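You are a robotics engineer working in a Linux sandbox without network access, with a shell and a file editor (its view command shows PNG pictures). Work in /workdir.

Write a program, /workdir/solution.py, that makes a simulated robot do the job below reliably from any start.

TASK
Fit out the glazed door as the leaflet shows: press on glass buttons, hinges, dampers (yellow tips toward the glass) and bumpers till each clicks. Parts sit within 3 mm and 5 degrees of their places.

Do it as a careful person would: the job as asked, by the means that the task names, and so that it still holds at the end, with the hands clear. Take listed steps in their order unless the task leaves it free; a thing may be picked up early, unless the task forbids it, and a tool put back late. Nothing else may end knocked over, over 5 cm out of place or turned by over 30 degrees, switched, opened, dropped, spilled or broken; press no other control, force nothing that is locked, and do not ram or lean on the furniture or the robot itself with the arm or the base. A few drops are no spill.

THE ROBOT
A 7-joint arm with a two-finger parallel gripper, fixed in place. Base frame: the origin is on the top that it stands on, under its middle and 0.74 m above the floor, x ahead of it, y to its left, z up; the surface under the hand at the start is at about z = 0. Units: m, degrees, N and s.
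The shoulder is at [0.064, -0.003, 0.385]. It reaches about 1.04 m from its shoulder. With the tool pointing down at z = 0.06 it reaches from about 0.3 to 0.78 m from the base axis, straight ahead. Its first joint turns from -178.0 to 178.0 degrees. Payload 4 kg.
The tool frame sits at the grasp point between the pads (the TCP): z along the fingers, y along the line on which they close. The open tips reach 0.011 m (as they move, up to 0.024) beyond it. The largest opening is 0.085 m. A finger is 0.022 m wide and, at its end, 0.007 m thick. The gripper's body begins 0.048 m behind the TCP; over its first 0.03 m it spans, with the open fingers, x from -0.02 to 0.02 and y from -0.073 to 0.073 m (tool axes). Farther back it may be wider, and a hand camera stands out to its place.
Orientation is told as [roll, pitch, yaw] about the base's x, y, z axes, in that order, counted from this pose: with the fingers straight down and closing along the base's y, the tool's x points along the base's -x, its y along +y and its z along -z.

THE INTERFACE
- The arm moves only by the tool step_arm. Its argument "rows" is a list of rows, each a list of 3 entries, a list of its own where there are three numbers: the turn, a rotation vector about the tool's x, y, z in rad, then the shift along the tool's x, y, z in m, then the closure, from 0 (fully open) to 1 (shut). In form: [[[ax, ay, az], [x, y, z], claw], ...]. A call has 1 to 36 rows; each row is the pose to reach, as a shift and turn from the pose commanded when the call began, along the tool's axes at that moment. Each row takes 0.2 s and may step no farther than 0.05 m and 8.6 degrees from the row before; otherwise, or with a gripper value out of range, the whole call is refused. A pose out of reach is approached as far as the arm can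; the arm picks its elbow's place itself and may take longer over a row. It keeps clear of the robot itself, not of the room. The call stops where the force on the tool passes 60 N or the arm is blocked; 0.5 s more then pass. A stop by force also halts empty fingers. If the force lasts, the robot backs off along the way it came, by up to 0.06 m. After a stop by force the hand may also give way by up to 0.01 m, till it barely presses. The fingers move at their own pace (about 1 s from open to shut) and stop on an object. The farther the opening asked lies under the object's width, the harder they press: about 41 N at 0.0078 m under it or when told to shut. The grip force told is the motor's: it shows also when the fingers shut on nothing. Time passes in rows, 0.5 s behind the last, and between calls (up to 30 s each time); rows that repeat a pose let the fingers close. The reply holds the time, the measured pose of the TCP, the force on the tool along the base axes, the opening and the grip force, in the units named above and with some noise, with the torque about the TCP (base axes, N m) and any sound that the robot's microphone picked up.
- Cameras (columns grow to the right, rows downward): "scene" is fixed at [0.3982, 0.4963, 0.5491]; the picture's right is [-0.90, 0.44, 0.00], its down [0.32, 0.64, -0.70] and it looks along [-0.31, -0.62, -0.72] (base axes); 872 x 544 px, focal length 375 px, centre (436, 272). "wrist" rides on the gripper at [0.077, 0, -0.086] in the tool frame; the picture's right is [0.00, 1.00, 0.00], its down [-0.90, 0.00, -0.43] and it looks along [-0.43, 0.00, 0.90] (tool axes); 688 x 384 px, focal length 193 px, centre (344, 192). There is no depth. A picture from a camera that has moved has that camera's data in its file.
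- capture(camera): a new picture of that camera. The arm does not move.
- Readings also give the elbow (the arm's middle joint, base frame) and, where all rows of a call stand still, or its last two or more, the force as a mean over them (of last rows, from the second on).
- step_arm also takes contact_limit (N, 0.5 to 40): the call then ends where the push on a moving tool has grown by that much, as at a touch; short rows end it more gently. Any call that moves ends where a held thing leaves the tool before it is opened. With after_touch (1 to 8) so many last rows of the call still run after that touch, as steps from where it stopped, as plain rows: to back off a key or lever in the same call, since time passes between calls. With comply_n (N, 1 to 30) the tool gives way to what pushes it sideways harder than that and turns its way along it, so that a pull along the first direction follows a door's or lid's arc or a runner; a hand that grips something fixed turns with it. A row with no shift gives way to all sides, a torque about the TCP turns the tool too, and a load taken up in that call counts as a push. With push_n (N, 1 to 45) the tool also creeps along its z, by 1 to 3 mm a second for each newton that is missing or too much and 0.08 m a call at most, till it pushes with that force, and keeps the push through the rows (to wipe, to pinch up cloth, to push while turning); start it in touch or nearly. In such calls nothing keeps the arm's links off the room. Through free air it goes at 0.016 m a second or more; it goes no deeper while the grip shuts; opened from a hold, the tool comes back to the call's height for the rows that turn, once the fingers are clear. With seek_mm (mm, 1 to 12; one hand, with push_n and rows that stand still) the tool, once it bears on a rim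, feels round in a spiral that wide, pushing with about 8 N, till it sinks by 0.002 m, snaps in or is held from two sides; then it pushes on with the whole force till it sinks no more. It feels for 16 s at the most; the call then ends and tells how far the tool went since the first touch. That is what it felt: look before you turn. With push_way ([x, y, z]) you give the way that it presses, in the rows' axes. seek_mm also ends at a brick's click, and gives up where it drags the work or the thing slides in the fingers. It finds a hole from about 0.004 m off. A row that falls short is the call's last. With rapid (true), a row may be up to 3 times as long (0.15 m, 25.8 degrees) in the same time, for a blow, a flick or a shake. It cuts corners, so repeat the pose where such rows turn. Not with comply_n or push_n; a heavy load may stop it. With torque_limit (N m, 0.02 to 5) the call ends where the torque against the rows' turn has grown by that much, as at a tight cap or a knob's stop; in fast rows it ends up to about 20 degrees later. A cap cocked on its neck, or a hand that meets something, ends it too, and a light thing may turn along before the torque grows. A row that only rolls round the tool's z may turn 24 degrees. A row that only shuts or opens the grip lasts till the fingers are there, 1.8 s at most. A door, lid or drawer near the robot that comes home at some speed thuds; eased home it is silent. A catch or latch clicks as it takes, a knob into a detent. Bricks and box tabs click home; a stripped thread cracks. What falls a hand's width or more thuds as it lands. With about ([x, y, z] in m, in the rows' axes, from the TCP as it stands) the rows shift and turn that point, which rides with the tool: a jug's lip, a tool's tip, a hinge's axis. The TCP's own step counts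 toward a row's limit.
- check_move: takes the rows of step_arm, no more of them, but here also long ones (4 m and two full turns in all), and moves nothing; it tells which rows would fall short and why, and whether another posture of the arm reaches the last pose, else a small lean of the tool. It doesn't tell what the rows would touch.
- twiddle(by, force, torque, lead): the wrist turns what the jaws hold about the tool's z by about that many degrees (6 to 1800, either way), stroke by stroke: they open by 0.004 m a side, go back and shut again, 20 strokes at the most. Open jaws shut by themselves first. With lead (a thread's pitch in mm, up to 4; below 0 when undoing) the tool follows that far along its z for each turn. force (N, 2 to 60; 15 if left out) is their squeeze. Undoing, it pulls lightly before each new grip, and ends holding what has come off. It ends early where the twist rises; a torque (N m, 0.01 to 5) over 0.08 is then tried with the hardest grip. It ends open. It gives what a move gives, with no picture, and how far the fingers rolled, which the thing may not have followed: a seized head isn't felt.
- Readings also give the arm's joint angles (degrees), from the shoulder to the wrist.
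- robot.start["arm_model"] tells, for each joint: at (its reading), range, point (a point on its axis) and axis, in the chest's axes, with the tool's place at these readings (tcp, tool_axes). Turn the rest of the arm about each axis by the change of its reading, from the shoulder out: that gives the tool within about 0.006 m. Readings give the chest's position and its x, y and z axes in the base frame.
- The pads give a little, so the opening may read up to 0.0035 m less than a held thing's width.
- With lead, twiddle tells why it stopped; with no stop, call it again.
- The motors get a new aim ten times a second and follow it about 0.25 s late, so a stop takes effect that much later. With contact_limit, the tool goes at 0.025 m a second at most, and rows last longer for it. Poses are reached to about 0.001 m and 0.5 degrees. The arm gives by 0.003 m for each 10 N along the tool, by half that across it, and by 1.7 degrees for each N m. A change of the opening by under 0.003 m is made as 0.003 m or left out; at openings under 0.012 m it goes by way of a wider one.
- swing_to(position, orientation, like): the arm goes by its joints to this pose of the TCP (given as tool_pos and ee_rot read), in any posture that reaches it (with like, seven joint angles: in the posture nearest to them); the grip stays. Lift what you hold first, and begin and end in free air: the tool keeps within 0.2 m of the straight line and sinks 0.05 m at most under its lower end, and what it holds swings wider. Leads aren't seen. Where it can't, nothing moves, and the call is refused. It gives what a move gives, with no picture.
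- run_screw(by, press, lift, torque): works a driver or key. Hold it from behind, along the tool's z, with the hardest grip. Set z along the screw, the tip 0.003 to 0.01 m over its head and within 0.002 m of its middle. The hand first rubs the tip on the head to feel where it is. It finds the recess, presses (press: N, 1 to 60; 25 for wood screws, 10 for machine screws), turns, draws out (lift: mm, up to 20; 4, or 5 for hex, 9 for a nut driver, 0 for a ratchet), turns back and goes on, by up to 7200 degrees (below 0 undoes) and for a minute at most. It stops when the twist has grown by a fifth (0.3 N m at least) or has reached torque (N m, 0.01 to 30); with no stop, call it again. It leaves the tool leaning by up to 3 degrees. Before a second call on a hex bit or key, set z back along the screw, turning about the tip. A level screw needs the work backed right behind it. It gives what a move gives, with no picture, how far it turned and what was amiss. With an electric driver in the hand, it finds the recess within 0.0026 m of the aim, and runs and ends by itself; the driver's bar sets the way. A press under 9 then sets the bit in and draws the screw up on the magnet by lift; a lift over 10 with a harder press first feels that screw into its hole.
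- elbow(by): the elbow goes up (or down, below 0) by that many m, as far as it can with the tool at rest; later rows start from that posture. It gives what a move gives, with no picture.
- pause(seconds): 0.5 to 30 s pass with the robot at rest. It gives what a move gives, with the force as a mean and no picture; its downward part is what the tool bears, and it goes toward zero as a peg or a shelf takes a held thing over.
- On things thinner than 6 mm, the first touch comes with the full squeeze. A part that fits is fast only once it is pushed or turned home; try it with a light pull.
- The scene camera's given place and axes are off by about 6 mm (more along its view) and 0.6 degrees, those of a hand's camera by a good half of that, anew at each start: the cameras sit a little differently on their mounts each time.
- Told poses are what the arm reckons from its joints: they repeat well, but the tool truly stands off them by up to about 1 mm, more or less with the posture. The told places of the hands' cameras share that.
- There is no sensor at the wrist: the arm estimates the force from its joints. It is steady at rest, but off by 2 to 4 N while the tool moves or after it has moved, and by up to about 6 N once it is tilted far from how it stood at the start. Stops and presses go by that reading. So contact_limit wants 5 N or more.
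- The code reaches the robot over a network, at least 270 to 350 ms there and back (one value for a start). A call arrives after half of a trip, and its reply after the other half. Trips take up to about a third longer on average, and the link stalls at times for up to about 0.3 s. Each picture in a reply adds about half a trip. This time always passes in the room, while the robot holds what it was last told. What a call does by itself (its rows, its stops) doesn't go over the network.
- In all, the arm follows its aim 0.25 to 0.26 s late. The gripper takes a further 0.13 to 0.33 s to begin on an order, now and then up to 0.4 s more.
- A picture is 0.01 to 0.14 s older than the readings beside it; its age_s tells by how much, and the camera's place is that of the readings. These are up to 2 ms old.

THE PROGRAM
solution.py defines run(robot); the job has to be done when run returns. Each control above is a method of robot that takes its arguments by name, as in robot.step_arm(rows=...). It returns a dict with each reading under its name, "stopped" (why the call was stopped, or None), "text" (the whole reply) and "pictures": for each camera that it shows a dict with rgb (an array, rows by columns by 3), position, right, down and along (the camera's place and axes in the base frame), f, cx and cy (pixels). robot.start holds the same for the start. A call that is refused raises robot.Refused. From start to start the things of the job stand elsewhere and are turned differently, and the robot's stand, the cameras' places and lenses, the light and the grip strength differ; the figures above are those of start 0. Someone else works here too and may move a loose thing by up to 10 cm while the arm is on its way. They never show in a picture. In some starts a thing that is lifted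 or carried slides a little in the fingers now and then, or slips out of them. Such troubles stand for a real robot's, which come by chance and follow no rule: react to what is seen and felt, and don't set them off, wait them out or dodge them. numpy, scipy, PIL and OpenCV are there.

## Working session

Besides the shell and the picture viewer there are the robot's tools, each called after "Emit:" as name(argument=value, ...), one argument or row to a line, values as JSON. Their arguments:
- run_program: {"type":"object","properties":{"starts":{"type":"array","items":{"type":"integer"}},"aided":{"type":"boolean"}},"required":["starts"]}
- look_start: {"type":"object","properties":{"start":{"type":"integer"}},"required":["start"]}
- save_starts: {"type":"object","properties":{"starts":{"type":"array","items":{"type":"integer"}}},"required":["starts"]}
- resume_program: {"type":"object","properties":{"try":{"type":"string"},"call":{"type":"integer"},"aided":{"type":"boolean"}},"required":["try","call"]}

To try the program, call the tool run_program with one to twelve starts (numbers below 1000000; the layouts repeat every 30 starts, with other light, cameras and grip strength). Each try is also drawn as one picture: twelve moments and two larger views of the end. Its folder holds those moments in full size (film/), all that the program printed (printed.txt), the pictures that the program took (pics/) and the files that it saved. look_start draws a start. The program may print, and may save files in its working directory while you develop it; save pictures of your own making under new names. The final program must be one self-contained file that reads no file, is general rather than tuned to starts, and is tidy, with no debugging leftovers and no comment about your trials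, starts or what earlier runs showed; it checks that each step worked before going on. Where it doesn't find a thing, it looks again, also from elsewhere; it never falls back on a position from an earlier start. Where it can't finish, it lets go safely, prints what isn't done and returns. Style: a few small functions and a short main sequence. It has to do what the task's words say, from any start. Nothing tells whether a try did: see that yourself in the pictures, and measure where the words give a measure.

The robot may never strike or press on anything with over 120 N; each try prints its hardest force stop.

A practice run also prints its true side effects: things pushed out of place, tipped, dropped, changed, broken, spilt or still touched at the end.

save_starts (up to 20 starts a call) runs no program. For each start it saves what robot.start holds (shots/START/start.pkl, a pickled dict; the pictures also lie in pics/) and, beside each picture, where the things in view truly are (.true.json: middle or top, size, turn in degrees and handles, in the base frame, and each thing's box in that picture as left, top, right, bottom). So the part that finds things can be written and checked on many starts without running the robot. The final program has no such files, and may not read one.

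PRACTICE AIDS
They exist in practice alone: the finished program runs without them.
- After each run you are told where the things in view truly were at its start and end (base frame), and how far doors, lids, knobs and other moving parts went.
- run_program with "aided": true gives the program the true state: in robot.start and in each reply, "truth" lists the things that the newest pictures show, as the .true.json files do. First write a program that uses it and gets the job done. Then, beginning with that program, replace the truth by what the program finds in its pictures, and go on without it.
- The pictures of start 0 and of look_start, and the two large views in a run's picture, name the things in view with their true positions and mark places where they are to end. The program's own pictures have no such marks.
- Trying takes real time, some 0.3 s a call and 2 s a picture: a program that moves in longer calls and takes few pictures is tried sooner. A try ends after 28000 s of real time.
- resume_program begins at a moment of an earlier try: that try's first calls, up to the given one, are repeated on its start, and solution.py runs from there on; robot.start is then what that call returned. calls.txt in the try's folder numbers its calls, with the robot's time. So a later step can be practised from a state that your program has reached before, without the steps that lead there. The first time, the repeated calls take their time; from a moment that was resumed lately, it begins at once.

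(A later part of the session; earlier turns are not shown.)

```bash
cd /workdir && ls && wc -l src/*.py && cat src/a_geom.py src/b_arm.py
```

```text
__pycache__
alllay.py
b.sh
ba.py
build.sh
cal1.npy
cal17.npy
cand
cands.py
collect.py
collect2.py
crop.py
debug.py
dev.py
e1.py
ed.py
evalfit.py
evalsv.py
evalsv2.py
exp.py
fits.pkl
lf.py
lib0.py
m.py
m2.py
mont.py
o1.txt
o2.txt
pics
plantest.py
probe.py
prof.pkl
prof.py
resttest.py
rs.py
runs
sc.py
sc2.py
sc3.py
seattest.py
shapeopt.py
shots
show.py
solution.py
src
src_v1
src_v2
start0
sumlog.sh
t.py
t2.py
tight.py
v
vis0.py
  111 src/a_geom.py
  230 src/b_arm.py
  171 src/c_view.py
  360 src/d_parts.py
  177 src/e_look.py
  398 src/f_job.py
 1447 total
"""Fits out a glazed door: glass buttons, cup hinges, dampers and bumpers, in the leaflet's order.

Lengths are in metres, poses are 4 x 4 matrices, and the hand's pose is that of its fingertips.
"""
from collections import namedtuple
from copy import copy
from functools import partial
from itertools import product

import cv2
import numpy as np
from scipy import ndimage
from scipy.optimize import least_squares
from scipy.spatial import ConvexHull
from scipy.spatial.transform import Rotation

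MM = 0.001
UP = np.array([0.0, 0.0, 1.0])


class Trouble(Exception):
    """A step that did not work out."""


class Dropped(Trouble):
    """A part that has left the fingers."""


# ---------------------------------------------------------------- geometry

def shift(*xyz):
    xyz = np.stack(np.broadcast_arrays(*xyz), -1) if len(xyz) == 3 else np.asarray(xyz[0], float)
    pose = np.tile(np.eye(4), xyz.shape[:-1] + (1, 1))
    pose[..., :3, 3] = xyz
    return pose


def spin(vector):
    vector = np.asarray(vector, float)
    pose = shift(np.zeros_like(vector))
    pose[..., :3, :3] = Rotation.from_rotvec(vector.reshape(-1, 3)).as_matrix().reshape(vector.shape + (3,))
    return pose


def turn(axis, degrees):
    return spin(np.radians(degrees)[..., None] * np.eye(3)["xyz".index(axis)])


def nudge(step):
    """The pose of a shift and a rotation vector, six numbers in all."""
    return shift(step[..., :3]) @ spin(step[..., 3:])


def inverse(pose):
    return np.linalg.inv(pose)


def origin(pose):
    return pose[..., :3, 3]


def rotation(pose):
    return shift(-origin(pose)) @ pose


def carry(pose, points):
    return points @ np.swapaxes(pose[..., :3, :3], -1, -2) + pose[..., None, :3, 3]


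def unit(vector):
    return vector / np.maximum(np.linalg.norm(vector, axis=-1, keepdims=True), 1e-12)


def distance(a, b):
    return np.linalg.norm(np.subtract(a, b), axis=-1)


def angle(a, b):
    return np.degrees(np.arccos(np.clip((unit(a) * unit(b)).sum(-1), -1, 1)))


def bearing(points):
    return np.degrees(np.arctan2(points[..., 1], points[..., 0]))


def grid(*axes):
    return [a.ravel() for a in np.meshgrid(*axes, indexing="ij")]


def combine(first, second):
    return (first.reshape(-1, 1, 4, 4) @ second.reshape(1, -1, 4, 4)).reshape(-1, 4, 4)


def box(x, y, z, frame=np.eye(4)):
    """A solid block from its spans in millimetres, as its middle's pose and its half sizes."""
    spans = np.array([x, y, z]) * MM
    return frame @ shift(spans.mean(1)), np.abs(spans[:, 1] - spans[:, 0]) / 2


def clearance(centres, radii, boxes):
    """The least gap between each set of balls and the boxes; below zero where they overlap."""
    least = np.full(centres.shape[:-2], np.inf)
    for pose, half in boxes:
        out = np.abs((centres - origin(pose)) @ pose[:3, :3]) - half
        gap = np.linalg.norm(np.maximum(out, 0), axis=-1) + np.minimum(out.max(-1), 0) - radii
        least = np.minimum(least, gap.min(-1, initial=np.inf))
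    return least


def grown(boxes, margin):
    return [(pose, half + margin) for pose, half in boxes]

# ---------------------------------------------------------------- the arm

TCP_TO_TIP = 0.025
WRIST_TO_TIP = 0.3345
OPEN = 0.085
PLAY = 0.011
NOTHING = np.zeros((0, 3))
DOWN = np.diag([-1.0, 1.0, -1.0, 1.0])
PLATE = box((-102, 123), (-131, 217), (70, 103))
FOOT = [box((-85, 85), (-36, 36), (0, 70), shift(0.06, 0, 0) @ turn("z", a)) for a in (0, 45, 90, 135)]
POST = [box((-28, 28), (-12, 12), (100, 880), shift(-0.056, 0.17, 0) @ turn("z", a)) for a in (0, 45, 90, 135)]
COLUMN = box((10, 110), (-50, 50), (100, 430))
HEAD = box((-85, 38), (105, 235), (785, 890))
STAND = [PLATE, HEAD] + FOOT + POST
Way = namedtuple("Way", "cost poses joints")


def hand_balls(opening):
    """Balls that wrap the fingers, the gripper's body and its fittings, with a margin on all but the pads."""
    half = opening / 2 / MM
    back = max(0.0, opening / MM - 30) ** 2 / 230
    profile = [(1, 1), (6.5, 1), (1, 10), (1, 20), (1, 30), (1, 38), (12.5, 7.5), (12.5, 17), (12.5, 27), (12.5, 37)]
    balls = [(x, side * (half + y), -z - back, 1) for side in (-1, 1) for x in (-10, 0, 10) for y, z in profile]
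    balls += [(x, side * y, z, r) for side in (-1, 1) for x in (-8, 8) for y, z, r in
              ((half + 11, -48 - back, 12), (half + 20, -64, 14), (0.25 * half + 48, -86, 15), (22, -92, 16), (45, -108, 15))]
    balls += [(0, 0, z, 44) for z in (-145, -175, -205, -235, -265)] + [(0, 0, -300, 56), (0, 0, -335, 60)]
    balls += [(81, 0, -130, 27), (55, 0, -140, 18)] + [(62, y, -181, 25) for y in (-30, 0, 30)]
    balls += [(-45, y, z, 18) for y in (-12, 12) for z in (-122, -143)]
    balls = np.array(balls) * MM
    return balls[:, :3], balls[:, 3]


class Arm:
    """Kinematics, clearance checks and the robot's moves."""

    def __init__(self, robot):
        self.robot, self.closure, self.load, self.clicks, self.pops = robot, 0.0, NOTHING, 0, 0
        model, chest = robot.start["arm_model"], np.array(robot.start["chest position"])
        self.axes, self.pivots = unit(np.array(model["axis"])), np.array(model["point"]) + chest
        self.tool = shift(np.array(model["tcp"]) + chest)
        self.tool[:3, :3] = Rotation.from_matrix(np.array(model["tool_axes"]).T).as_matrix()
        links = self.links(-np.array(model["at"]))
        self.tool = links[6] @ self.tool @ shift(0, 0, TCP_TO_TIP)
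        self.pivots = carry(links, self.pivots[:, None])[:, 0]
        self.axes = (links[:, :3, :3] @ self.axes[..., None])[..., 0]
        self.wrist, self.limits = origin(self.tool @ shift(0, 0, -WRIST_TO_TIP)), np.array(model["range"])
        self.note(robot.start)

    def note(self, reply):
        self.reply, self.joints = reply, np.array(reply["joint angles"])
        turned = spin(Rotation.from_euler("xyz", reply["ee_rot"], degrees=True).as_rotvec())
        self.pose = shift(reply["tool_pos"]) @ turned @ DOWN @ shift(0, 0, TCP_TO_TIP)
        self.width = reply["grip_width"]
        self.clicks += str(reply.get("heard")).count("snap")
        self.pops += str(reply.get("heard")).count("pop")
        if len(self.load) and self.width < 0.005:
            self.load = NOTHING
            raise Dropped("the part has left the fingers")

    def links(self, joints):
        pose, poses = np.eye(4), []
        for k in range(joints.shape[-1]):
            step = spin(np.radians(joints[..., k, None]) * self.axes[k])
            step[..., :3, 3] = self.pivots[k] - step[..., :3, :3] @ self.pivots[k]
            pose = pose @ step
            poses.append(pose)
        return np.stack(poses, -3)

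    def hands(self, joints):
        return self.links(joints)[..., 6, :, :] @ self.tool

    def reach(self, joints, point, target):
        """Bends the shoulder and the elbow till the point, which rides on the forearm, is at the target."""
        joints, moving = joints.copy(), [0, 1, 3]
        for _ in range(9):
            links = self.links(joints[..., :4])[..., moving, :, :]
            place = carry(links[..., 2, :, :], point[..., None, :])
            axes = (links[..., :3, :3] @ self.axes[moving, :, None])[..., 0]
            rates, miss = np.cross(axes, place - carry(links, self.pivots[moving, None])[..., 0, :]), target - place[..., 0, :]
            step = np.linalg.solve(rates @ np.swapaxes(rates, -1, -2) + 1e-4 * np.eye(3), rates @ miss[..., None])
            joints[..., moving] += np.clip(np.degrees(step[..., 0]), -25, 25)
        return joints, np.linalg.norm(miss, axis=-1)

    def solve(self, poses, swivel, flipped):
        """Joint angles for each pose with the given elbow swivel and wrist side, and their room to the limits."""
        wrist = origin(poses @ shift(0, 0, -WRIST_TO_TIP))
        joints = np.zeros(wrist.shape[:-1] + (4,)) + (0, 35, 0, 100)
        joints[..., 2] = swivel
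        joints[..., 0] = bearing(wrist - self.pivots[1]) + 0.6 * joints[..., 2]
        joints, miss = self.reach(joints, self.wrist, wrist)
        rest = (inverse(self.links(joints)[..., 3, :, :]) @ poses @ inverse(self.tool))[..., :3, :3]
        side = np.where(flipped, -1, 1) * np.ones(rest.shape[:-2])
        sense = np.sign(self.axes[[4, 5, 6], [2, 1, 2]])
        side = side * sense[1]
        hand = np.stack([np.arctan2(side * rest[..., 1, 2], side * rest[..., 0, 2]),
                         side * np.arccos(np.clip(rest[..., 2, 2], -1, 1)),
                         np.arctan2(side * rest[..., 2, 1], -side * rest[..., 2, 0])], -1)
        joints = np.concatenate([joints, np.degrees(hand) * sense], -1)
        room = np.minimum(joints - self.limits[:, 0], self.limits[:, 1] - joints) - (8, 4, 8, 2, 15, 6, 12)
        return joints, np.where(miss < 2 * MM, room.min(-1), -90)

    def arm_gap(self, joints, boxes):
        points = np.array([self.pivots[1], self.pivots[3], self.wrist])
        points = carry(self.links(joints[..., :4])[..., [0, 2, 3], :, :], points[:, None])[..., 0, :]
        along = np.linspace(0.2, 1, 7)[:, None]
        centres = [points[..., k:k + 1, :] * (1 - along) + points[..., k + 1:k + 2, :] * along for k in (0, 1)]
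        return clearance(np.concatenate(centres, -2), 0.065, boxes + STAND)

    def hand_gap(self, poses, opening, boxes):
        centres, radii = hand_balls(opening)
        return clearance(carry(poses, centres), radii, boxes + STAND + [COLUMN])

    def postures(self, paths, boxes):
        """For each path of hand poses: the best joint angles to begin it with, and their cost (inf if none do)."""
        swivel, flipped = grid([-60, -30, 0, 30, 60], [False, True])
        poses = np.repeat(paths[:, None], len(swivel), 1)
        joints, room = self.solve(poses, swivel[:, None], flipped[:, None])
        jumps = np.abs(np.diff(joints, axis=2)).max((2, 3), initial=0)
        first = joints[:, :, 0]
        cost = (np.abs(swivel) / 60 + np.abs(first[..., 4]) / 90 + np.abs(first - self.joints).max(-1) / 200
                + np.clip(1 - np.abs(joints[..., 5]).min(-1) / 20, 0, 1) + np.clip(1 - room.min(-1) / 8, 0, 1))
        good = (room.min(-1) > 0) & (jumps < 70)
        good[good] = self.arm_gap(joints[good], boxes).min(-1) > 0
        cost[~good] = np.inf
        best = cost.argmin(1)
        return first[np.arange(len(paths)), best], cost.min(1)

    def choose(self, paths, costs, opening, boxes):
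        """The cheapest of the paths that the hand and the arm can follow, as a Way."""
        order, best = np.argsort(costs)[:np.isfinite(costs).sum()], Way(np.inf, None, None)
        for chunk in np.array_split(order, max(1, len(order) // 100)):
            if not len(chunk) or costs[chunk[0]] >= best.cost:
                break
            chunk = chunk[self.hand_gap(paths[chunk], opening, boxes).min(-1) > 0]
            if len(chunk):
                joints, effort = self.postures(paths[chunk], boxes)
                k = np.argmin(costs[chunk] + effort)
                best = min(best, Way(costs[chunk[k]] + effort[k], paths[chunk[k]], joints[k]), key=lambda way: way.cost)
        return best

    def detours(self, goal):
        """Rows of joint angles that lead to the goal: straight first, then with the fingertips on arcs ever higher up."""
        ends = np.array([self.joints, goal])
        tips, span = origin(self.hands(ends)), np.abs(goal - self.joints).max()
        yield np.linspace(*ends, 2 + int(span / 70))
        parts = np.linspace(0.05, 0.95, 2 + int(max(span / 50, distance(*tips) / 0.25)))[:, None]
        joints = ends[0] + parts * (ends[1] - ends[0])
        points = origin(inverse(self.links(joints)[:, 3]) @ self.hands(joints))
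        polar = np.c_[bearing(tips), distance(tips[:, :2], 0), tips[:, 2]]
        heading, radius, level = (polar[0] + parts * (polar[1] - polar[0])).T
        for height, pull in product((0.08, 0.11, 0.14, 0.18, 0.24, 0.32, 0.42), (0, 1)):
            out = radius + pull * (0.46 - radius) * np.sin(np.pi * parts[:, 0]) ** 0.5
            targets = origin(turn("z", heading) @ shift(out, 0, np.maximum(level, height)))
            yield np.vstack([ends[0], np.clip(self.reach(joints, points, targets)[0], *(self.limits + (3, -3)).T), goal])

    def route(self, goal, boxes):
        """Joint angles to pass on the way to the goal, keeping clear of the boxes; a load is carried low."""
        margin, found = 0.02 if len(self.load) else 0.04, []
        for corners in self.detours(goal):
            steps = np.concatenate([np.linspace(a, b, 3 + int(np.abs(b - a).max() / 3)) for a, b in zip(corners, corners[1:])])
            poses = self.hands(steps)
            tips = origin(poses)
            gap = np.min([self.hand_gap(poses, self.width, boxes), 3 * self.arm_gap(steps, boxes),
                          clearance(carry(poses, self.load), 0, boxes + STAND)], 0)
            wanted = np.minimum(gap[0] + 0.3 * distance(tips, tips[0]), gap[-1] + 0.3 * distance(tips, tips[-1]))
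            lack = max(0, (np.minimum(margin, wanted - 0.004) - gap).max())
            rise = max(0, tips[:, 2].max() - tips[[0, -1], 2].max() - 0.02) if len(self.load) else 0
            if gap.min() > min(gap[0], 0) - 0.004:
                found.append((10 * lack + rise, corners))
            if found and found[-1][0] == 0:
                break
        if not found:
            raise Trouble("no clear route")
        return min(found, key=lambda entry: entry[0])[1][1:]

    def swing(self, joints, pose=None, splits=3):
        """Swings to these joint angles; a swing that is refused is made in two halves."""
        pose = self.hands(joints) if pose is None else pose
        tcp = pose @ shift(0, 0, -TCP_TO_TIP)
        angles = Rotation.from_matrix((tcp @ DOWN)[:3, :3]).as_euler("xyz", degrees=True)
        try:
            self.note(self.robot.swing_to(position=origin(tcp).tolist(), orientation=angles.tolist(), like=joints.tolist()))
        except self.robot.Refused as refusal:
            if not splits:
                raise Trouble(f"a swing was refused: {refusal}") from None
            self.swing((self.joints + joints) / 2, None, splits - 1)
            self.swing(joints, pose, splits - 1)
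        if splits and "left the tool" in str(self.reply["stopped"]):
            self.swing(joints, pose, splits - 1)
        if distance(origin(self.pose), origin(pose)) > 0.01:
            raise Trouble("a swing fell short")

    def travel(self, way, boxes):
        """Swings to the first pose of the way."""
        if way.poses is None:
            raise Trouble("no clear way for the arm")
        for joints in self.route(way.joints, boxes)[:-1]:
            self.swing(joints)
        self.swing(way.joints, way.poses[0])

    def move(self, pose, pace=0.03, rest=1, **options):
        """Moves the fingertips along a straight line; tells whether they got there."""
        to_tcp = shift(0, 0, -TCP_TO_TIP)
        step = inverse(self.pose) @ pose
        twist = Rotation.from_matrix(step[:3, :3]).as_rotvec()
        count = int(min(30, 1 + max(np.linalg.norm(origin(step)) / pace, np.degrees(np.linalg.norm(twist)) / 6)))
        rows = []
        for part in [*np.linspace(0, 1, count + 1)[1:], *[1.0] * rest]:
            tcp = inverse(to_tcp) @ nudge(np.r_[origin(step), twist] * part) @ to_tcp
            rows.append([(twist * part).tolist(), origin(tcp).tolist(), self.closure])
        self.note(self.robot.step_arm(rows=rows, **options))
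        return not self.reply["stopped"] and distance(origin(self.pose), origin(pose)) < 0.003

    def settle(self, pose):
        for _ in range(3):
            if distance(origin(self.pose), origin(pose)) > 0.3 * MM:
                self.move(pose)

    def stay(self, rows=1, **options):
        self.note(self.robot.step_arm(rows=[[[0, 0, 0], [0, 0, 0], self.closure]] * rows, **options))

    def grip(self, opening, **options):
        self.closure = float(np.clip(1 - opening / OPEN, 0, 1))
        self.stay(**options)

    def downward(self, force):
        """The options for pushing straight down with that force."""
        return {"push_n": force, "push_way": (-self.pose[2, :3]).tolist()}
```

```bash
cd /workdir && cat src/c_view.py src/d_parts.py
```

```text
# ---------------------------------------------------------------- pictures

class View:
    """One picture with its camera; mount is the correction of the camera's told pose."""

    def __init__(self, picture, mount=np.zeros(6), hand=None, opening=OPEN):
        self.rgb, self.focal, self.hand = picture["rgb"], picture["f"], hand
        self.centre = np.array([picture["cx"], picture["cy"]]) - 0.5
        self.told = shift(picture["position"])
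        self.told[:3, :3] = Rotation.from_matrix(np.array([picture[k] for k in ("right", "down", "along")]).T).as_matrix()
        self.pose = self.told @ nudge(mount)
        self.tone = np.log(cv2.GaussianBlur(self.rgb.astype(np.float32), (0, 0), 0.6) + 6)
        self.free = np.ones(self.rgb.shape[:2], np.float32)
        if hand is not None:
            self.cover_hand(opening / 2 / MM)
        self.linear, self.blurs = np.dstack([cv2.GaussianBlur(self.rgb.astype(np.float32), (0, 0), 0.5), self.free]), {}

    def blurred(self, span):
        """The tones, blurred for edges of that width, with the mask of what the hand leaves free."""
        if span not in self.blurs:
            self.blurs[span] = np.dstack([cv2.GaussianBlur(self.tone, (0, 0), 0.45 * span), self.free])
        return self.blurs[span]

    def cover_hand(self, half):
        back = max(0.0, 2 * half - 30) ** 2 / 230
        hulls = [list(product((-21, 21), (-42, 42), (-100, -76)))]
        for side in (-1, 1):
            hulls.append(list(product((-11.5, 11.5), (side * (half - 0.5), side * (half + 9)), (0.5 - back, -40 - back))))
            knuckle = list(product((-15, 15), (side * (half + 1), side * (half + 20)), (-36 - back,)))
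            hulls.append(knuckle + list(product((-21, 21), (side * 6, side * 76), (-96,))))
            hulls.append(knuckle + list(product((-16, 16), (side * (half + 38),), (-52 - back, -96))))
        for hull in hulls:
            self.paint(hull, 0)
        if half < 14:
            self.paint(list(product((-11, 11), (-half + 0.5, half - 0.5), (5, -34))), 1)

    def paint(self, corners, value):
        pixels = self.project(carry(self.hand, np.array(corners) * MM)).astype(np.float32)
        cv2.fillConvexPoly(self.free, np.round(cv2.convexHull(pixels)).astype(np.int32), value)

    def project(self, points, pose=None):
        pose = self.pose if pose is None else pose
        local = (points - origin(pose)) @ pose[:3, :3]
        return local[..., :2] / np.maximum(local[..., 2:], 0.01) * self.focal + self.centre

    def ray(self, pixels):
        slope = (np.asarray(pixels, float) - self.centre) / self.focal
        return unit(slope @ self.pose[:3, :2].T + self.pose[:3, 2])

    def ground(self, pixels, height):
        ray = self.ray(pixels)
        return origin(self.pose) + ray * (height - self.pose[2, 3]) / np.minimum(ray[..., 2:], -0.01)

    def flat(self, image, frame, size, cell):
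        """The image as seen square on to the frame's x-y plane: rows follow y, columns x."""
        x, y = (np.arange(-round(s / cell / 2), round(s / cell / 2) + 1) * cell for s in size)
        points = carry(frame, np.stack([*np.meshgrid(x, y), np.zeros((len(y), len(x)))], -1))
        return sample(image, self.project(points))


def sample(image, pixels):
    """Bilinear values of the image at the pixels; zero outside."""
    places = np.clip(pixels, -9, 9999).astype(np.float32).reshape(-1, 2)
    count = len(places)
    places = np.pad(places, ((0, 1024 - count % 1024), (0, 0))).reshape(-1, 1024, 2)
    values = cv2.remap(image, places, None, cv2.INTER_LINEAR)
    return values.reshape((-1,) + image.shape[2:])[:count].reshape(pixels.shape[:-1] + image.shape[2:])


def ramp(value, low, high):
    return np.clip((value - low) / (high - low), 0, 1)


# ---------------------------------------------------------------- the door

DOOR_TOP = 0.034
BUTTON_HOLES = [(x, y) for x in (0.14, -0.14) for y in (0.045, -0.045)]
CUP_HOLES = [(0.115, -0.1175), (-0.115, -0.1175)]
BUMPER_HOLES = [(0.17, 0.12), (-0.17, 0.12)]
SMALL_HOLES = ([(x, y, 0.005) for x, y in BUTTON_HOLES] + [(x, y, 0.008) for x, y in BUMPER_HOLES]
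               + [(x + side, y + 0.0095, 0.008) for x, y in CUP_HOLES for side in (-0.0225, 0.0225)])


def door_boxes(door, leaflet):
    """The bench, the door in its jig, and what stands behind it: the leaflet, the wall and things along the wall."""
    bench = door @ shift(0, 0, -DOOR_TOP)
    spans = [((-1500, 1500), (-1000, 1000), (-100, 0)), ((-212, 212), (-212, 162), (0, 12.5)),
             ((-190, 190), (-140, 140), (0, 34.5)), ((-208, 208), (-32, 32), (0, 30)), ((-42, 42), (-160, 160), (0, 30)),
             ((94, 136), (-196, -170), (0, 38.5)), ((-136, -94), (-196, -170), (0, 38.5)),
             ((-1500, 1500), (390, 600), (0, 2000)), ((-800, -560), (255, 400), (0, 200)), ((540, 800), (230, 400), (0, 80))]
    return [box(*span, bench) for span in spans] + [box((-300, 300), (-4, 100), (0, 320), door @ leaflet @ turn("x", -27))]


def spot_door(views):
    """A rough pose of the door's top: its frame is greener than the jig, and the label on its hinge side is blue."""
    cell, centre = 0.005, shift(0.35, 0, DOOR_TOP)
    seen, hues = 0, 0
    for view in views:
        r, g, b = cv2.split(view.tone)
        layers = view.flat(cv2.merge([view.free * (view.tone.max(-1) > 3.7), g - r, b - r]), centre, (1.2, 1.6), cell)
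        weight, hue = layers[..., :1], layers[..., 1:]
        around = cv2.blur(weight * hue, (15, 15)) / (cv2.blur(weight, (15, 15))[..., None] + 1e-3)
        seen, hues = seen + weight, hues + weight * np.tanh((hue - around) / (0.08, 0.5))
    green, blue = cv2.split((hues / np.maximum(seen, 1)).astype(np.float32))
    points = np.stack([*np.meshgrid(*[np.arange(-54, 55) * cell] * 2), np.zeros((109, 109))], -1)
    best = (-1, None)
    for yaw in np.arange(0, 360, 1.5):
        x, y, _ = np.moveaxis(carry(turn("z", -yaw), points), -1, 0)
        beyond = np.maximum(np.abs(x) - 0.19, np.abs(y) - 0.14)
        rim = -np.clip(beyond / cell, -1, 1) * (np.abs(beyond) < 0.02) / 1800
        label = ((np.abs(x) < 0.025) & (np.abs(y + 0.112) < 0.015)) / 200
        score = cv2.filter2D(green, -1, rim.astype(np.float32)) + cv2.filter2D(blue, -1, label.astype(np.float32))
        row, column = np.unravel_index(score.argmax(), score.shape)
        place = shift((column - score.shape[1] // 2) * cell, (row - score.shape[0] // 2) * cell, 0)
        best = max(best, (score.max(), centre @ place @ turn("z", yaw)), key=lambda entry: entry[0])
    return best[1]


def spot_leaflet(views, door):
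    """The leaflet's foot in the door's frame: the line behind the jig at which the bench gives way to white card."""
    y, yaw = grid(np.arange(0.178, 0.225, MM), np.arange(-6, 6.1, 0.5))
    across, along = grid(np.array([-5, -2, 2, 5]) * MM, np.linspace(-0.12, 0.12, 25))
    feet, score = shift(0, y, -DOOR_TOP) @ turn("z", yaw), 0
    for view in views:
        pixels = view.project(carry(door @ feet, origin(shift(along, across, 0)))).reshape(len(feet), 4, -1, 2)
        blue, free = sample(view.tone[..., 2], pixels), sample(view.free, pixels)
        score = score + (np.tanh(blue[:, 2:].mean(1) - blue[:, :2].mean(1)) * (free.min(1) > 0.95)).sum(1)
    return feet[np.argmax(score)]


def spot_hole(view, frame, diameter, radius):
    """The pixel of the middle of a dark hole that lies within the radius of the frame's origin, or None."""
    cell, size = 0.25 * MM, 2 * radius + 2 * diameter
    green, free = (view.flat(layer, frame, (size, size), cell) for layer in (view.rgb[..., 1].astype(np.float32), view.free))
    paint = np.percentile(green, 70)
    labels, count = ndimage.label(green < 0.62 * paint)
    for k in range(1, count + 1):
        blob = labels == k
        around = ndimage.binary_dilation(blob, iterations=6)
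        if not 0.55 < blob.sum() * cell ** 2 / (np.pi / 4 * diameter ** 2) < 1.3 or free[around].min() < 1:
            continue
        rim = np.median(green[around & ~ndimage.binary_dilation(blob, iterations=4)])
        if rim < 0.75 * paint:
            continue
        weight = ramp(green, 0.85 * rim, 0.45 * paint)
        y, x = (np.array(ndimage.center_of_mass(weight * around)) - len(green) // 2) * cell
        if np.hypot(x, y) < radius:
            return view.project(origin(frame @ shift(x, y, 0)))
    return None


def gauge_door(views, door, radius):
    """The door's pose and the camera's mount that best explain where the small holes appear."""
    sights = [(view, np.array([x, y, 0]), spot_hole(view, door @ shift(x, y, 0), diameter, radius))
              for view in views for x, y, diameter in SMALL_HOLES]
    sights = [sight for sight in sights if sight[2] is not None]
    if len(sights) < 12:
        raise Trouble("too few of the door's holes were seen")
    spread = np.array([0.004] * 3 + [0.007] * 3 + [0.02, 0.02, 0.002, 0.1])

    def moved(x):
        return door @ nudge(np.r_[x[6:9], 0, 0, x[9]])

    def misses(x):
        pose, mount = moved(x), nudge(x[:6])
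        return np.concatenate([view.project(carry(pose, hole[None])[0], view.told @ mount) - pixel
                               for view, hole, pixel in sights] + [0.3 * x / spread])

    fit = least_squares(misses, np.zeros(10), x_scale=spread, loss="soft_l1", f_scale=0.5)
    return moved(fit.x), fit.x[:6]


# ---------------------------------------------------------------- the parts' shapes

WHITE, RED, YELLOW, GREY, STEEL, DARK, WOOD, GREEN = np.array([
    (-0.5, 0, 2.5), (8, -8, 0), (1, 1, -2), (-5, 0, 5), (-2, -1, 3.5), (-2, -2, 1), (3, 3, -4.5), (-6, 6, 0)], np.float32)
FREE, LYING, FLAT = (0.01, 0.01, 0.01, 0.3, 0.3, 0.3), (0.01, 0.01, 2e-4, 0.005, 0.005, 0.3), (0.01, 0.01, 1e-5, 1e-5, 1e-5, 0.3)


def slab(x, y, z):
    return np.array(list(product(x, y, z)), float)


def lathe(*profile):
    """The corners of a round solid about z, from pairs of radius and height."""
    around = np.radians(np.arange(0, 360, 15))
    return np.array([(r * np.cos(a), r * np.sin(a), z) for r, z in profile for a in around])


class Shape:
    """The edges of a few convex solids, each given by its corners in millimetres and by the way
    in which its colour differs from what is around it."""

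    def __init__(self, *solids, spacing=3):
        edges, self.planes = [], []
        for index, (corners, paint) in enumerate(solids):
            hull = ConvexHull(corners * MM)
            self.planes.append(np.unique(hull.equations.round(6), axis=0))
            for face, k in product(range(hull.nsimplex), range(3)):
                normals = hull.equations[[face, hull.neighbors[face, k]], :3]
                a, b = hull.points[np.delete(hull.simplices[face], k)]
                if face < hull.neighbors[face, k] and angle(*normals) > 1:
                    count = int(np.ceil(distance(a, b) / (spacing * MM)))
                    edges += [(a + (b - a) * (n + 0.5) / count, (b - a) / count, normals, paint, index) for n in range(count)]
        self.points, self.runs, self.normals, self.paints, self.owners = map(np.array, zip(*edges))
        self.sharp = angle(self.normals[:, 0], self.normals[:, 1]) > 48
        self.corners = np.concatenate([corners for corners, _ in solids]) * MM
        self.sunk = -1
        self.blocks = [box(*zip(corners.min(0), corners.max(0))) for corners, _ in solids]
        self.middle = (self.corners.min(0) + self.corners.max(0)) / 2

    def seated(self):
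        """The shape without what lies below its seat."""
        shape = copy(self)
        shape.sunk = -0.1 * MM
        return shape

    def boxes(self, pose):
        return [(pose @ place, half) for place, half in self.blocks]

    def outline(self, view, pose):
        """The visible edges: their places, outward directions in the picture, weights, and expected steps in tone."""
        rays = origin(inverse(pose) @ view.pose) - self.points
        facing = (self.normals * rays[:, None]).sum(-1) > 0
        shown = np.flatnonzero(((facing[:, 0] != facing[:, 1]) | facing[:, 0] & self.sharp) & (self.points[:, 2] > self.sunk))
        points, rays, paints = self.points[shown], unit(rays[shown]), self.paints[shown]
        keep, alone = np.ones((2, len(shown)), bool)
        for index, planes in enumerate(self.planes):
            rate = rays @ planes[:, :3].T + 1e-9
            reach = -(points @ planes[:, :3].T + planes[:, 3] - 2e-5) / rate
            near, far = np.where(rate < 0, reach, -9).max(1), np.where(rate > 0, reach, 9).min(1)
            meets = (near < far) & (self.owners[shown] != index)
            keep &= ~(meets & (far > 0.3 * MM))
            alone &= ~(meets & (paints == self.paints[self.owners == index][0]).all(1))
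        shown, alone = shown[keep], alone[keep]
        points, normals, facing = self.points[shown], self.normals[shown], facing[shown]
        crease = facing.all(1, keepdims=True)
        across = normals[:, 1] + np.where(crease, -1, 1) * normals[:, 0]
        pixels = view.project(carry(pose, np.array([points, points + self.runs[shown], points + across * MM])))
        along = pixels[1] - pixels[0]
        outward = unit(along[:, ::-1] * (1, -1))
        outward *= np.sign((outward * (pixels[2] - pixels[0])).sum(1, keepdims=True))
        light = np.clip(normals @ pose[2, :3], 0, 1) * facing
        shading = light[:, :1] - light[:, 1:]
        weights = np.linalg.norm(along, axis=1) * (np.where(alone & ~crease[:, 0], 0.6, 0.06) + 0.6 * np.abs(shading[:, 0]))
        return carry(pose, points), outward, weights, np.where(crease, 1.5 * shading, self.paints[shown] * alone[:, None])


def contrast(tones, paints):
    """How much each spot looks like the expected edge, from the tones on its four sides: up to one, and zero by chance."""
    step = tones[0] - tones[1]
    across, along = (step ** 2).sum(-1), ((tones[2] - tones[3]) ** 2).sum(-1)
    return 0.85 * (across - along) / (across + along + 0.01) + 0.15 * np.tanh((step * paints).sum(-1))


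def evidence(views, shape, pose, offsets, span):
    """How well the shape's edges fit the pictures, for each offset of the pose; span is the edges' blur in pixels."""
    total, weight = 0, 1e-6
    for view in views:
        points, outward, weights, paints = shape.outline(view, pose)
        every = slice(None, None, 1 + len(points) // 60 if len(offsets) > 1 else 1)
        pixels, outward = view.project(points[every] + offsets[:, None]), outward[every] * span
        along = outward[:, ::-1] * (1, -1)
        tones = sample(view.blurred(span), pixels + np.array([-outward, outward, -along, along])[:, None])
        seen = weights[every] / weights[every].sum() * (np.minimum(tones[0, ..., 3], tones[1, ..., 3]) > 0.95)
        total = total + (seen * contrast(tones[..., :3], paints[every])).sum(-1)
        weight = weight + np.maximum(seen.sum(-1), 0.75)
    return total / weight


def refine(views, shape, pose, spread=FREE, axes=np.eye(4), reaches=(5, 4, 3, 2, 2, 1.5, 1.5)):
    """Moves the pose till its edges lie on those in the pictures. The spread tells how freely it may
    shift along and turn about the given axes."""
    moves, gone = np.diag(spread), np.zeros(6)
    for reach in reaches:
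        pivot = pose @ shift(shape.middle)
        pivot[:3, :3] = axes[:3, :3]
        trials = pivot @ nudge(moves * 1e-3) @ inverse(pivot)
        steps = np.arange(-reach, reach + 0.1, 0.25)
        rates, misses, trust = [], [], []
        for view in views:
            points, outward, weights, paints = shape.outline(view, pose)
            pixels = view.project(points)
            line = pixels + np.r_[steps, steps[-1] + 0.25 * np.arange(1, 7)][:, None, None] * outward - 0.75 * outward
            values = sample(view.linear, line)
            level = values[..., :3].mean(0) + 6
            change = (values[:-6, :, :3] - values[6:, :, :3]) / level
            strength = np.linalg.norm(change, axis=-1) + 0.5 * (change * paints).sum(-1)
            strength = np.maximum(strength, 0) * (np.minimum(values[:-6, :, 3], values[6:, :, 3]) > 0.95)
            best = (strength * np.exp(-(steps[:, None] / reach) ** 2)).argmax(0)
            peak = strength ** 4 * (np.abs(steps[:, None] - steps[best]) < 0.8) + 1e-12
            strength = strength[best, np.arange(len(best))]
            misses.append(steps @ peak / peak.sum(0))
            rates.append(((view.project(carry(trials, points)) - pixels) * outward).sum(-1).T * 1e3)
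            trust.append(weights * strength ** 2 / (strength ** 2 + 0.02) * 0.5)
        rates, misses, trust = (np.concatenate(each) for each in (rates, misses, trust))
        step = np.zeros(6)
        for _ in range(4):
            weighted = rates.T * trust / (1 + ((misses - rates @ step) / (0.35 * reach)) ** 2)
            step = np.linalg.solve(weighted @ rates + np.eye(6), weighted @ misses - gone)
        gone = gone + step
        pose = pivot @ nudge(step @ moves) @ inverse(pivot) @ pose
    return pose


def rests(*pairs):
    """The ways in which a part can lie, from pairs of pitch and roll; upright comes first."""
    return np.array([turn("x", pitch) @ turn("y", roll) for pitch, roll in pairs])


def pinch_across(frame, width, length, height, play=PLAY, give=0.0035, turns=False):
    """A way to hold a part: across the frame's x, on a patch so long along its y and so high along its z.
    The fingers come with that play and may close by the give below the width. A pinch that turns may be
    taken from any side of a round part."""
    patch = np.stack(grid([0], np.linspace(-0.5, 0.5, 3) * length, np.linspace(-0.5, 0.5, 9) * height), -1)
    return Pinch(frame, carry(frame, patch), width, width + play, width - give, turns)


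Pinch = namedtuple("Pinch", "frame patch width opening least turns")
Kind = namedtuple("Kind", "name shape round rests mark trust pinch depth slack press glides")
Part = namedtuple("Part", "kind pose score")

WING = [(31, 5), (31, 14), (28, 17), (10, 18.5), (16, -3)]
BUTTON = Kind(
    "glass button", Shape((lathe((13, 0), (13, 8), (10, 10)), WHITE), (lathe((2.5, -10), (2.5, 0)), WHITE)),
    round=True, rests=rests((0, 0), (44, 0), (90, 0), (180, 0)), mark=(WHITE, 0.012, (0, 0, 8)), trust=0.55,
    pinch=pinch_across(shift(0, 0, 0.004), 0.026, 0, 0.008, turns=True),
    depth=0.010, slack=0.0045, press=(0, (0, 0, 10)), glides=(0, 0))
BUMPER = Kind(
    "bumper", Shape((lathe((7, 0), (7, 6), (4.5, 9)), RED), (lathe((3.1, -9), (3.9, -8), (3.9, 0)), RED), spacing=1.5),
    round=True, rests=rests((0, 0), (71, 0), (90, 0), (134, 0), (180, 0)), mark=(RED, 0.007, (0, 0, 1)), trust=0.45,
    pinch=pinch_across(shift(0, 0, 0.003), 0.014, 0, 0.006, turns=True),
    depth=0.009, slack=0.0045, press=(0, (0, 0, 9)), glides=(0, 0))
DAMPER = Kind(
    "damper", Shape((slab((-10.5, 10.5), (-19, 19), (0, 12)), GREY),
                    *[(slab((side * 8.5, side * 10.5), (-17, 17), (-7, 0)), GREY) for side in (-1, 1)],
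                    (carry(turn("x", -90), lathe((4.7, 19), (4.7, 29.6))) + (0, 0, 8), YELLOW)),
    round=False, rests=rests((0, 0), (18, 0), (-18, 0), (0, 90), (0, -90), (90, 0), (0, 180)),
    mark=(YELLOW, 0.005, (0, 25, 8)), trust=0.42,
    pinch=pinch_across(shift(0, 0, 0.006), 0.022, 0.014, 0.012),
    depth=0.007, slack=0, press=(0, (0, 0, 13)), glides=(0, 0.003, -0.003, 0.006, -0.006))
HINGE = Kind(
    "hinge", Shape((lathe((17.4, -12), (17.4, 1)), STEEL), (slab((-8, 8), (-80.5, -24.5), (4, 18)), STEEL),
                   (slab((-3.5, 3.5), (-59.3, -36.3), (18, 18.05)), DARK),
                   *[(np.array([(side * x, y, z) for x, y in WING for z in (0, 1.5)]), STEEL) for side in (-1, 1)]),
    round=False, rests=rests((13, 0), (0, 0), (25, 0), (13, 25), (13, -25), (15, 90), (15, -90), (180, 0), (-159, 0)),
    mark=(STEEL, 0.016, (0, 4, 0)), trust=0.4,
    pinch=pinch_across(shift(0, -0.036, 0.011), 0.016, 0.014, 0.014),
    depth=0.012, slack=0, press=(0.038, (0, 6, 1.5)), glides=(0, 0))
SEATS = ([(BUTTON, shift(x, y, 0)) for x, y in BUTTON_HOLES] + [(HINGE, shift(x, y, 0)) for x, y in CUP_HOLES]
         + [(DAMPER, shift(x, y - 0.0518, 0.018)) for x, y in CUP_HOLES] + [(BUMPER, shift(x, y, 0)) for x, y in BUMPER_HOLES])
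DOOR = Shape((slab((-190, 190), (-140, 140), (-19, 0)), GREEN), spacing=4)
PEG_BLOCK = Shape((slab((-55, 55), (-80, 80), (0, 18)), WOOD), spacing=8)
HINGE_BOARD = Shape((slab((-75, 75), (-110, 110), (0, 8)), WOOD), (slab((-70, 70), (-85, -65), (8, 24)), RED), spacing=8)


# ---------------------------------------------------------------- finding things

def floor_height(points, boxes):
    """The height of the highest low box under each point."""
    height = np.full(points.shape[:-1], -0.01)
    for pose, half in boxes:
        top = pose[2, 3] + half[2]
        if top < 0.045:
            over = (np.abs((points - origin(pose)) @ pose[:3, :2]) < half[:2]).all(-1)
            height = np.where(over, np.maximum(height, top), height)
    return height


def views_of(views, point, count):
    """The views that show the point best."""
    around = point + np.array([(0.02, 0, 0), (-0.02, 0, 0), (0, 0.02, 0), (0, -0.02, 0), (0, 0, 0)])
    rank = [(1 - sample(view.free, view.project(around)).mean() + distance(origin(view.pose), point), k)
            for k, view in enumerate(views) if sample(view.free, view.project(point)) > 0.5]
    return [views[k] for _, k in sorted(rank)[:count]]


def blobs(view, flatten, paint):
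    """How much each spot of the flattened view has more of the paint than the ring around it."""
    blurred, seen = cv2.split(cv2.GaussianBlur(flatten(np.dstack([view.tone @ paint, view.free])), (0, 0), 1.3))
    ring = [np.roll(np.where(seen > 0.98, blurred, -9), np.round([7 * np.cos(a), 7 * np.sin(a)]).astype(int), (0, 1))
            for a in np.radians(np.arange(0, 360, 30))]
    ring = np.sort(ring, 0)
    return (blurred - ring[-3]) * (seen > 0.98) * (ring[3] > -9)


def tangles(view, flatten):
    """How densely edges run in all directions round each spot of the flattened view; bare steel has no steady colour."""
    x, y = (cv2.Sobel(view.blurred(1.2)[..., :3], -1, *order) / 8 for order in ((1, 0), (0, 1)))
    moments = np.dstack([(x * x).sum(-1), (y * y).sum(-1), (x * y).sum(-1)])
    moments *= (cv2.erode(view.free, np.ones((7, 7)), borderValue=0) / (moments[..., 0] + moments[..., 1] + 0.005))[..., None]
    xx, yy, xy = cv2.split(cv2.GaussianBlur(flatten(cv2.GaussianBlur(moments, (0, 0), 2)), (0, 0), 2.8))
    return xx + yy - np.hypot(xx - yy, 2 * xy)


def seeds(view, kind, boxes):
    """Places in the view that look like the kind's mark, and how strongly."""
    paint, radius, _ = kind.mark
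    cell, level = radius / 3, shift(*view.ground(view.centre, 0.015))
    flatten = partial(view.flat, frame=level, size=(0.7, 0.7), cell=cell)
    strength = tangles(view, flatten) if kind is HINGE else blobs(view, flatten, paint)
    rows, columns = np.nonzero((strength > 0.25) & (strength == ndimage.maximum_filter(strength, 7)))
    pixels = view.project(carry(level, (np.c_[columns, rows, 0 * rows] - (len(strength) // 2, len(strength) // 2, 0)) * cell))
    places = view.ground(pixels, 0.012 + floor_height(view.ground(pixels, 0.025), boxes)[:, None])
    return [(value, place) for value, place in zip(strength[rows, columns], places)
            if distance(place, origin(view.pose)) < 0.42]


def starting_poses(views, shape, guesses, offsets, span, count):
    """The guesses that fit the views best, each moved by its best offset."""
    scores = np.array([evidence(views, shape, guess, offsets, span) for guess in guesses])
    return [shift(offsets[scores[k].argmax()]) @ guesses[k] for k in np.argsort(-scores.max(1))[:count]]


def match(views, shape, pose):
    return evidence(views, shape, pose, np.zeros((1, 3)), 1.2)[0]


def hues(views, pose, corners):
    """By how much red exceeds green, and green blue, at these corners in each view."""
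    tones = np.array([sample(view.tone, view.project(carry(pose, corners * MM))) for view in views])
    return tones[..., 0] - tones[..., 1], tones[..., 1] - tones[..., 2]


def tip_shown(views, pose):
    """How much of the tip of a damper in this pose is yellow."""
    _, yellow = hues(views, pose, carry(turn("x", -90), lathe((3.3, 21), (3.3, 28))) + (0, 0, 8))
    return ramp(yellow, 0.4, 0.7).mean()


def head_shown(views, pose):
    """How much of the head of a bumper in this pose is reddish brown."""
    red, yellow = hues(views, pose, lathe((5, 1), (5, 6)))
    return (ramp(red, 0.05, 0.25) * ramp(yellow, 0.9, 0.6)).mean()


def face_shown(views, pose):
    """How well the upper face of a button in this pose is as it should be: plain, or with the peg on it."""
    upright = pose[2, 2] > 0
    points = carry(pose, np.stack(grid(*[np.linspace(-4, 4, 7)] * 2, 10 if upright else -2), -1) * MM)
    tones = [sample(view.tone, view.project(points))[:, 1].reshape(7, 7) for view in views]
    rough = np.median([np.hypot(*np.gradient(tone)).max() for tone in tones])
    return 1 if abs(pose[2, 2]) < 0.9 else ramp(rough, 0.08, 0.03) if upright else ramp(rough, 0.03, 0.08)


def rate(views, kind, pose, boxes):
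    """How well a part in this pose explains the views, less what speaks against it; an upright peg may be in a hole."""
    def sunk(corners):
        return max(0, -clearance(carry(pose, corners), 0, boxes) - 0.0025)

    shape, doubt = kind.shape, 40 * sunk(kind.shape.corners)
    if kind.round and pose[2, 2] > 0.97 and pose[2, 3] > 0.012 and doubt > 0.1:
        shape, doubt = shape.seated(), 0.1 + 40 * sunk(shape.corners[shape.corners[:, 2] >= 0])
    shown = {BUTTON.name: face_shown, DAMPER.name: tip_shown, BUMPER.name: head_shown}.get(kind.name, lambda *_: 1)
    return match(views, shape, pose) * (0.5 + 0.5 * shown(views, pose)) - doubt


def fit_part(views, kind, place, boxes, hint=None):
    """The part of that kind whose mark is near the place. With a hint of its pose the views are close ones,
    which may show it in a pose that is not a rest."""
    shape, yaws = kind.shape, turn("z", np.arange(0, 360, 30 if kind.round else 15))
    turned = [rest[None] if kind.round and abs(rest[2, 2]) > 0.99 else yaws @ rest for rest in kind.rests]
    reach, count = (0.022, 9) if kind is HINGE else (0.007, 5)
    floors = floor_height(place + np.stack(grid(*[(-0.015, 0, 0.015)] * 2, [0]), -1), boxes)
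    heights = np.unique(np.r_[floors, max(floors.max() - kind.depth * kind.round, floors.min())].round(3))
    starts = []
    for guesses, levels in product(turned, [heights] if hint is None else heights):
        offsets = np.stack(grid(*[np.linspace(-reach, reach, count)] * 2, levels), -1)
        guesses = shift(place) @ guesses @ shift(-np.array(kind.mark[2]) * MM)
        guesses[:, 2, 3] -= carry(guesses, shape.corners)[..., 2].min(1)
        starts += starting_poses(views, shape, guesses, offsets, *(2, 1) if hint is None else (3, 2))
    poses = [refine(views, shape, pose, LYING) for pose in starts]
    parts = sorted((Part(kind, pose, rate(views, kind, pose, boxes)) for pose in poses), key=lambda part: -part.score)
    if hint is not None:
        poses = [refine(views, shape, pose) for pose in [hint] + [part.pose for part in parts[:5]]]
        parts += [Part(kind, pose, rate(views, kind, pose, boxes) - 0.04) for pose in poses]
    return max(parts, key=lambda part: part.score)


def sure(part):
    return part.score > part.kind.trust


def middle(part):
    return origin(part.pose @ shift(part.kind.shape.middle))


def mark(part):
    return origin(part.pose @ shift(np.array(part.kind.mark[2]) * MM))


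def settled(part):
    """The part, stood quite straight where it is nearly so."""
    if part.kind is HINGE or abs(part.pose[2, 2]) < np.cos(np.radians(9)):
        return part
    straighten = spin(np.cross(part.pose[:3, 2], UP * np.sign(part.pose[2, 2])))
    pivot = shift(origin(part.pose @ part.kind.pinch.frame))
    return part._replace(pose=pivot @ straighten @ inverse(pivot) @ part.pose)


def touches(part, points, margin):
    return clearance(np.reshape(points, (-1, 3)), margin, part.kind.shape.boxes(part.pose)) < 0


def overlaps(part, others):
    return any(touches(other, [mark(part), middle(part)], 0.002) for other in others)


def find_parts(views, kind, wanted, boxes, known, allowed):
    """The likely parts of that kind in the views, the surest first, leaving out those that are known."""
    tried, parts = [], []
    for _, place in sorted((seed for view in views for seed in seeds(view, kind, boxes)), key=lambda seed: -seed[0]):
        found = [part for part in parts if sure(part)]
        if len(tried) >= 25 or len(found) >= wanted:
            break
        showing = views_of(views, place, 2)
        if (showing and allowed(place) and not any(touches(part, place, 0.005) for part in found + known)
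                and all(distance(place[:2], other[:2]) > kind.mark[1] + 0.004 for other in tried)):
            tried.append(place)
            parts.append(fit_part(showing, kind, place, boxes))
    parts = sorted((part for part in parts if part.score > 0.7 * kind.trust), key=lambda part: -part.score)
    return [part for k, part in enumerate(parts) if not overlaps(part, parts[:k] + known)]


def find_board(views, shape, near):
    """The pose of a board that lies near the given pose."""
    offsets = np.stack(grid(*[np.arange(-0.11, 0.111, 0.0055)] * 2, [0]), -1)
    views = [view for view in views if distance(origin(view.pose)[:2], origin(near)[:2]) < 0.3] or views
    starts = starting_poses(views, shape, near @ turn("z", np.arange(-32, 33, 4)), offsets, 4, 4)
    return max((refine(views, shape, pose, FLAT) for pose in starts), key=lambda pose: match(views, shape, pose))
```

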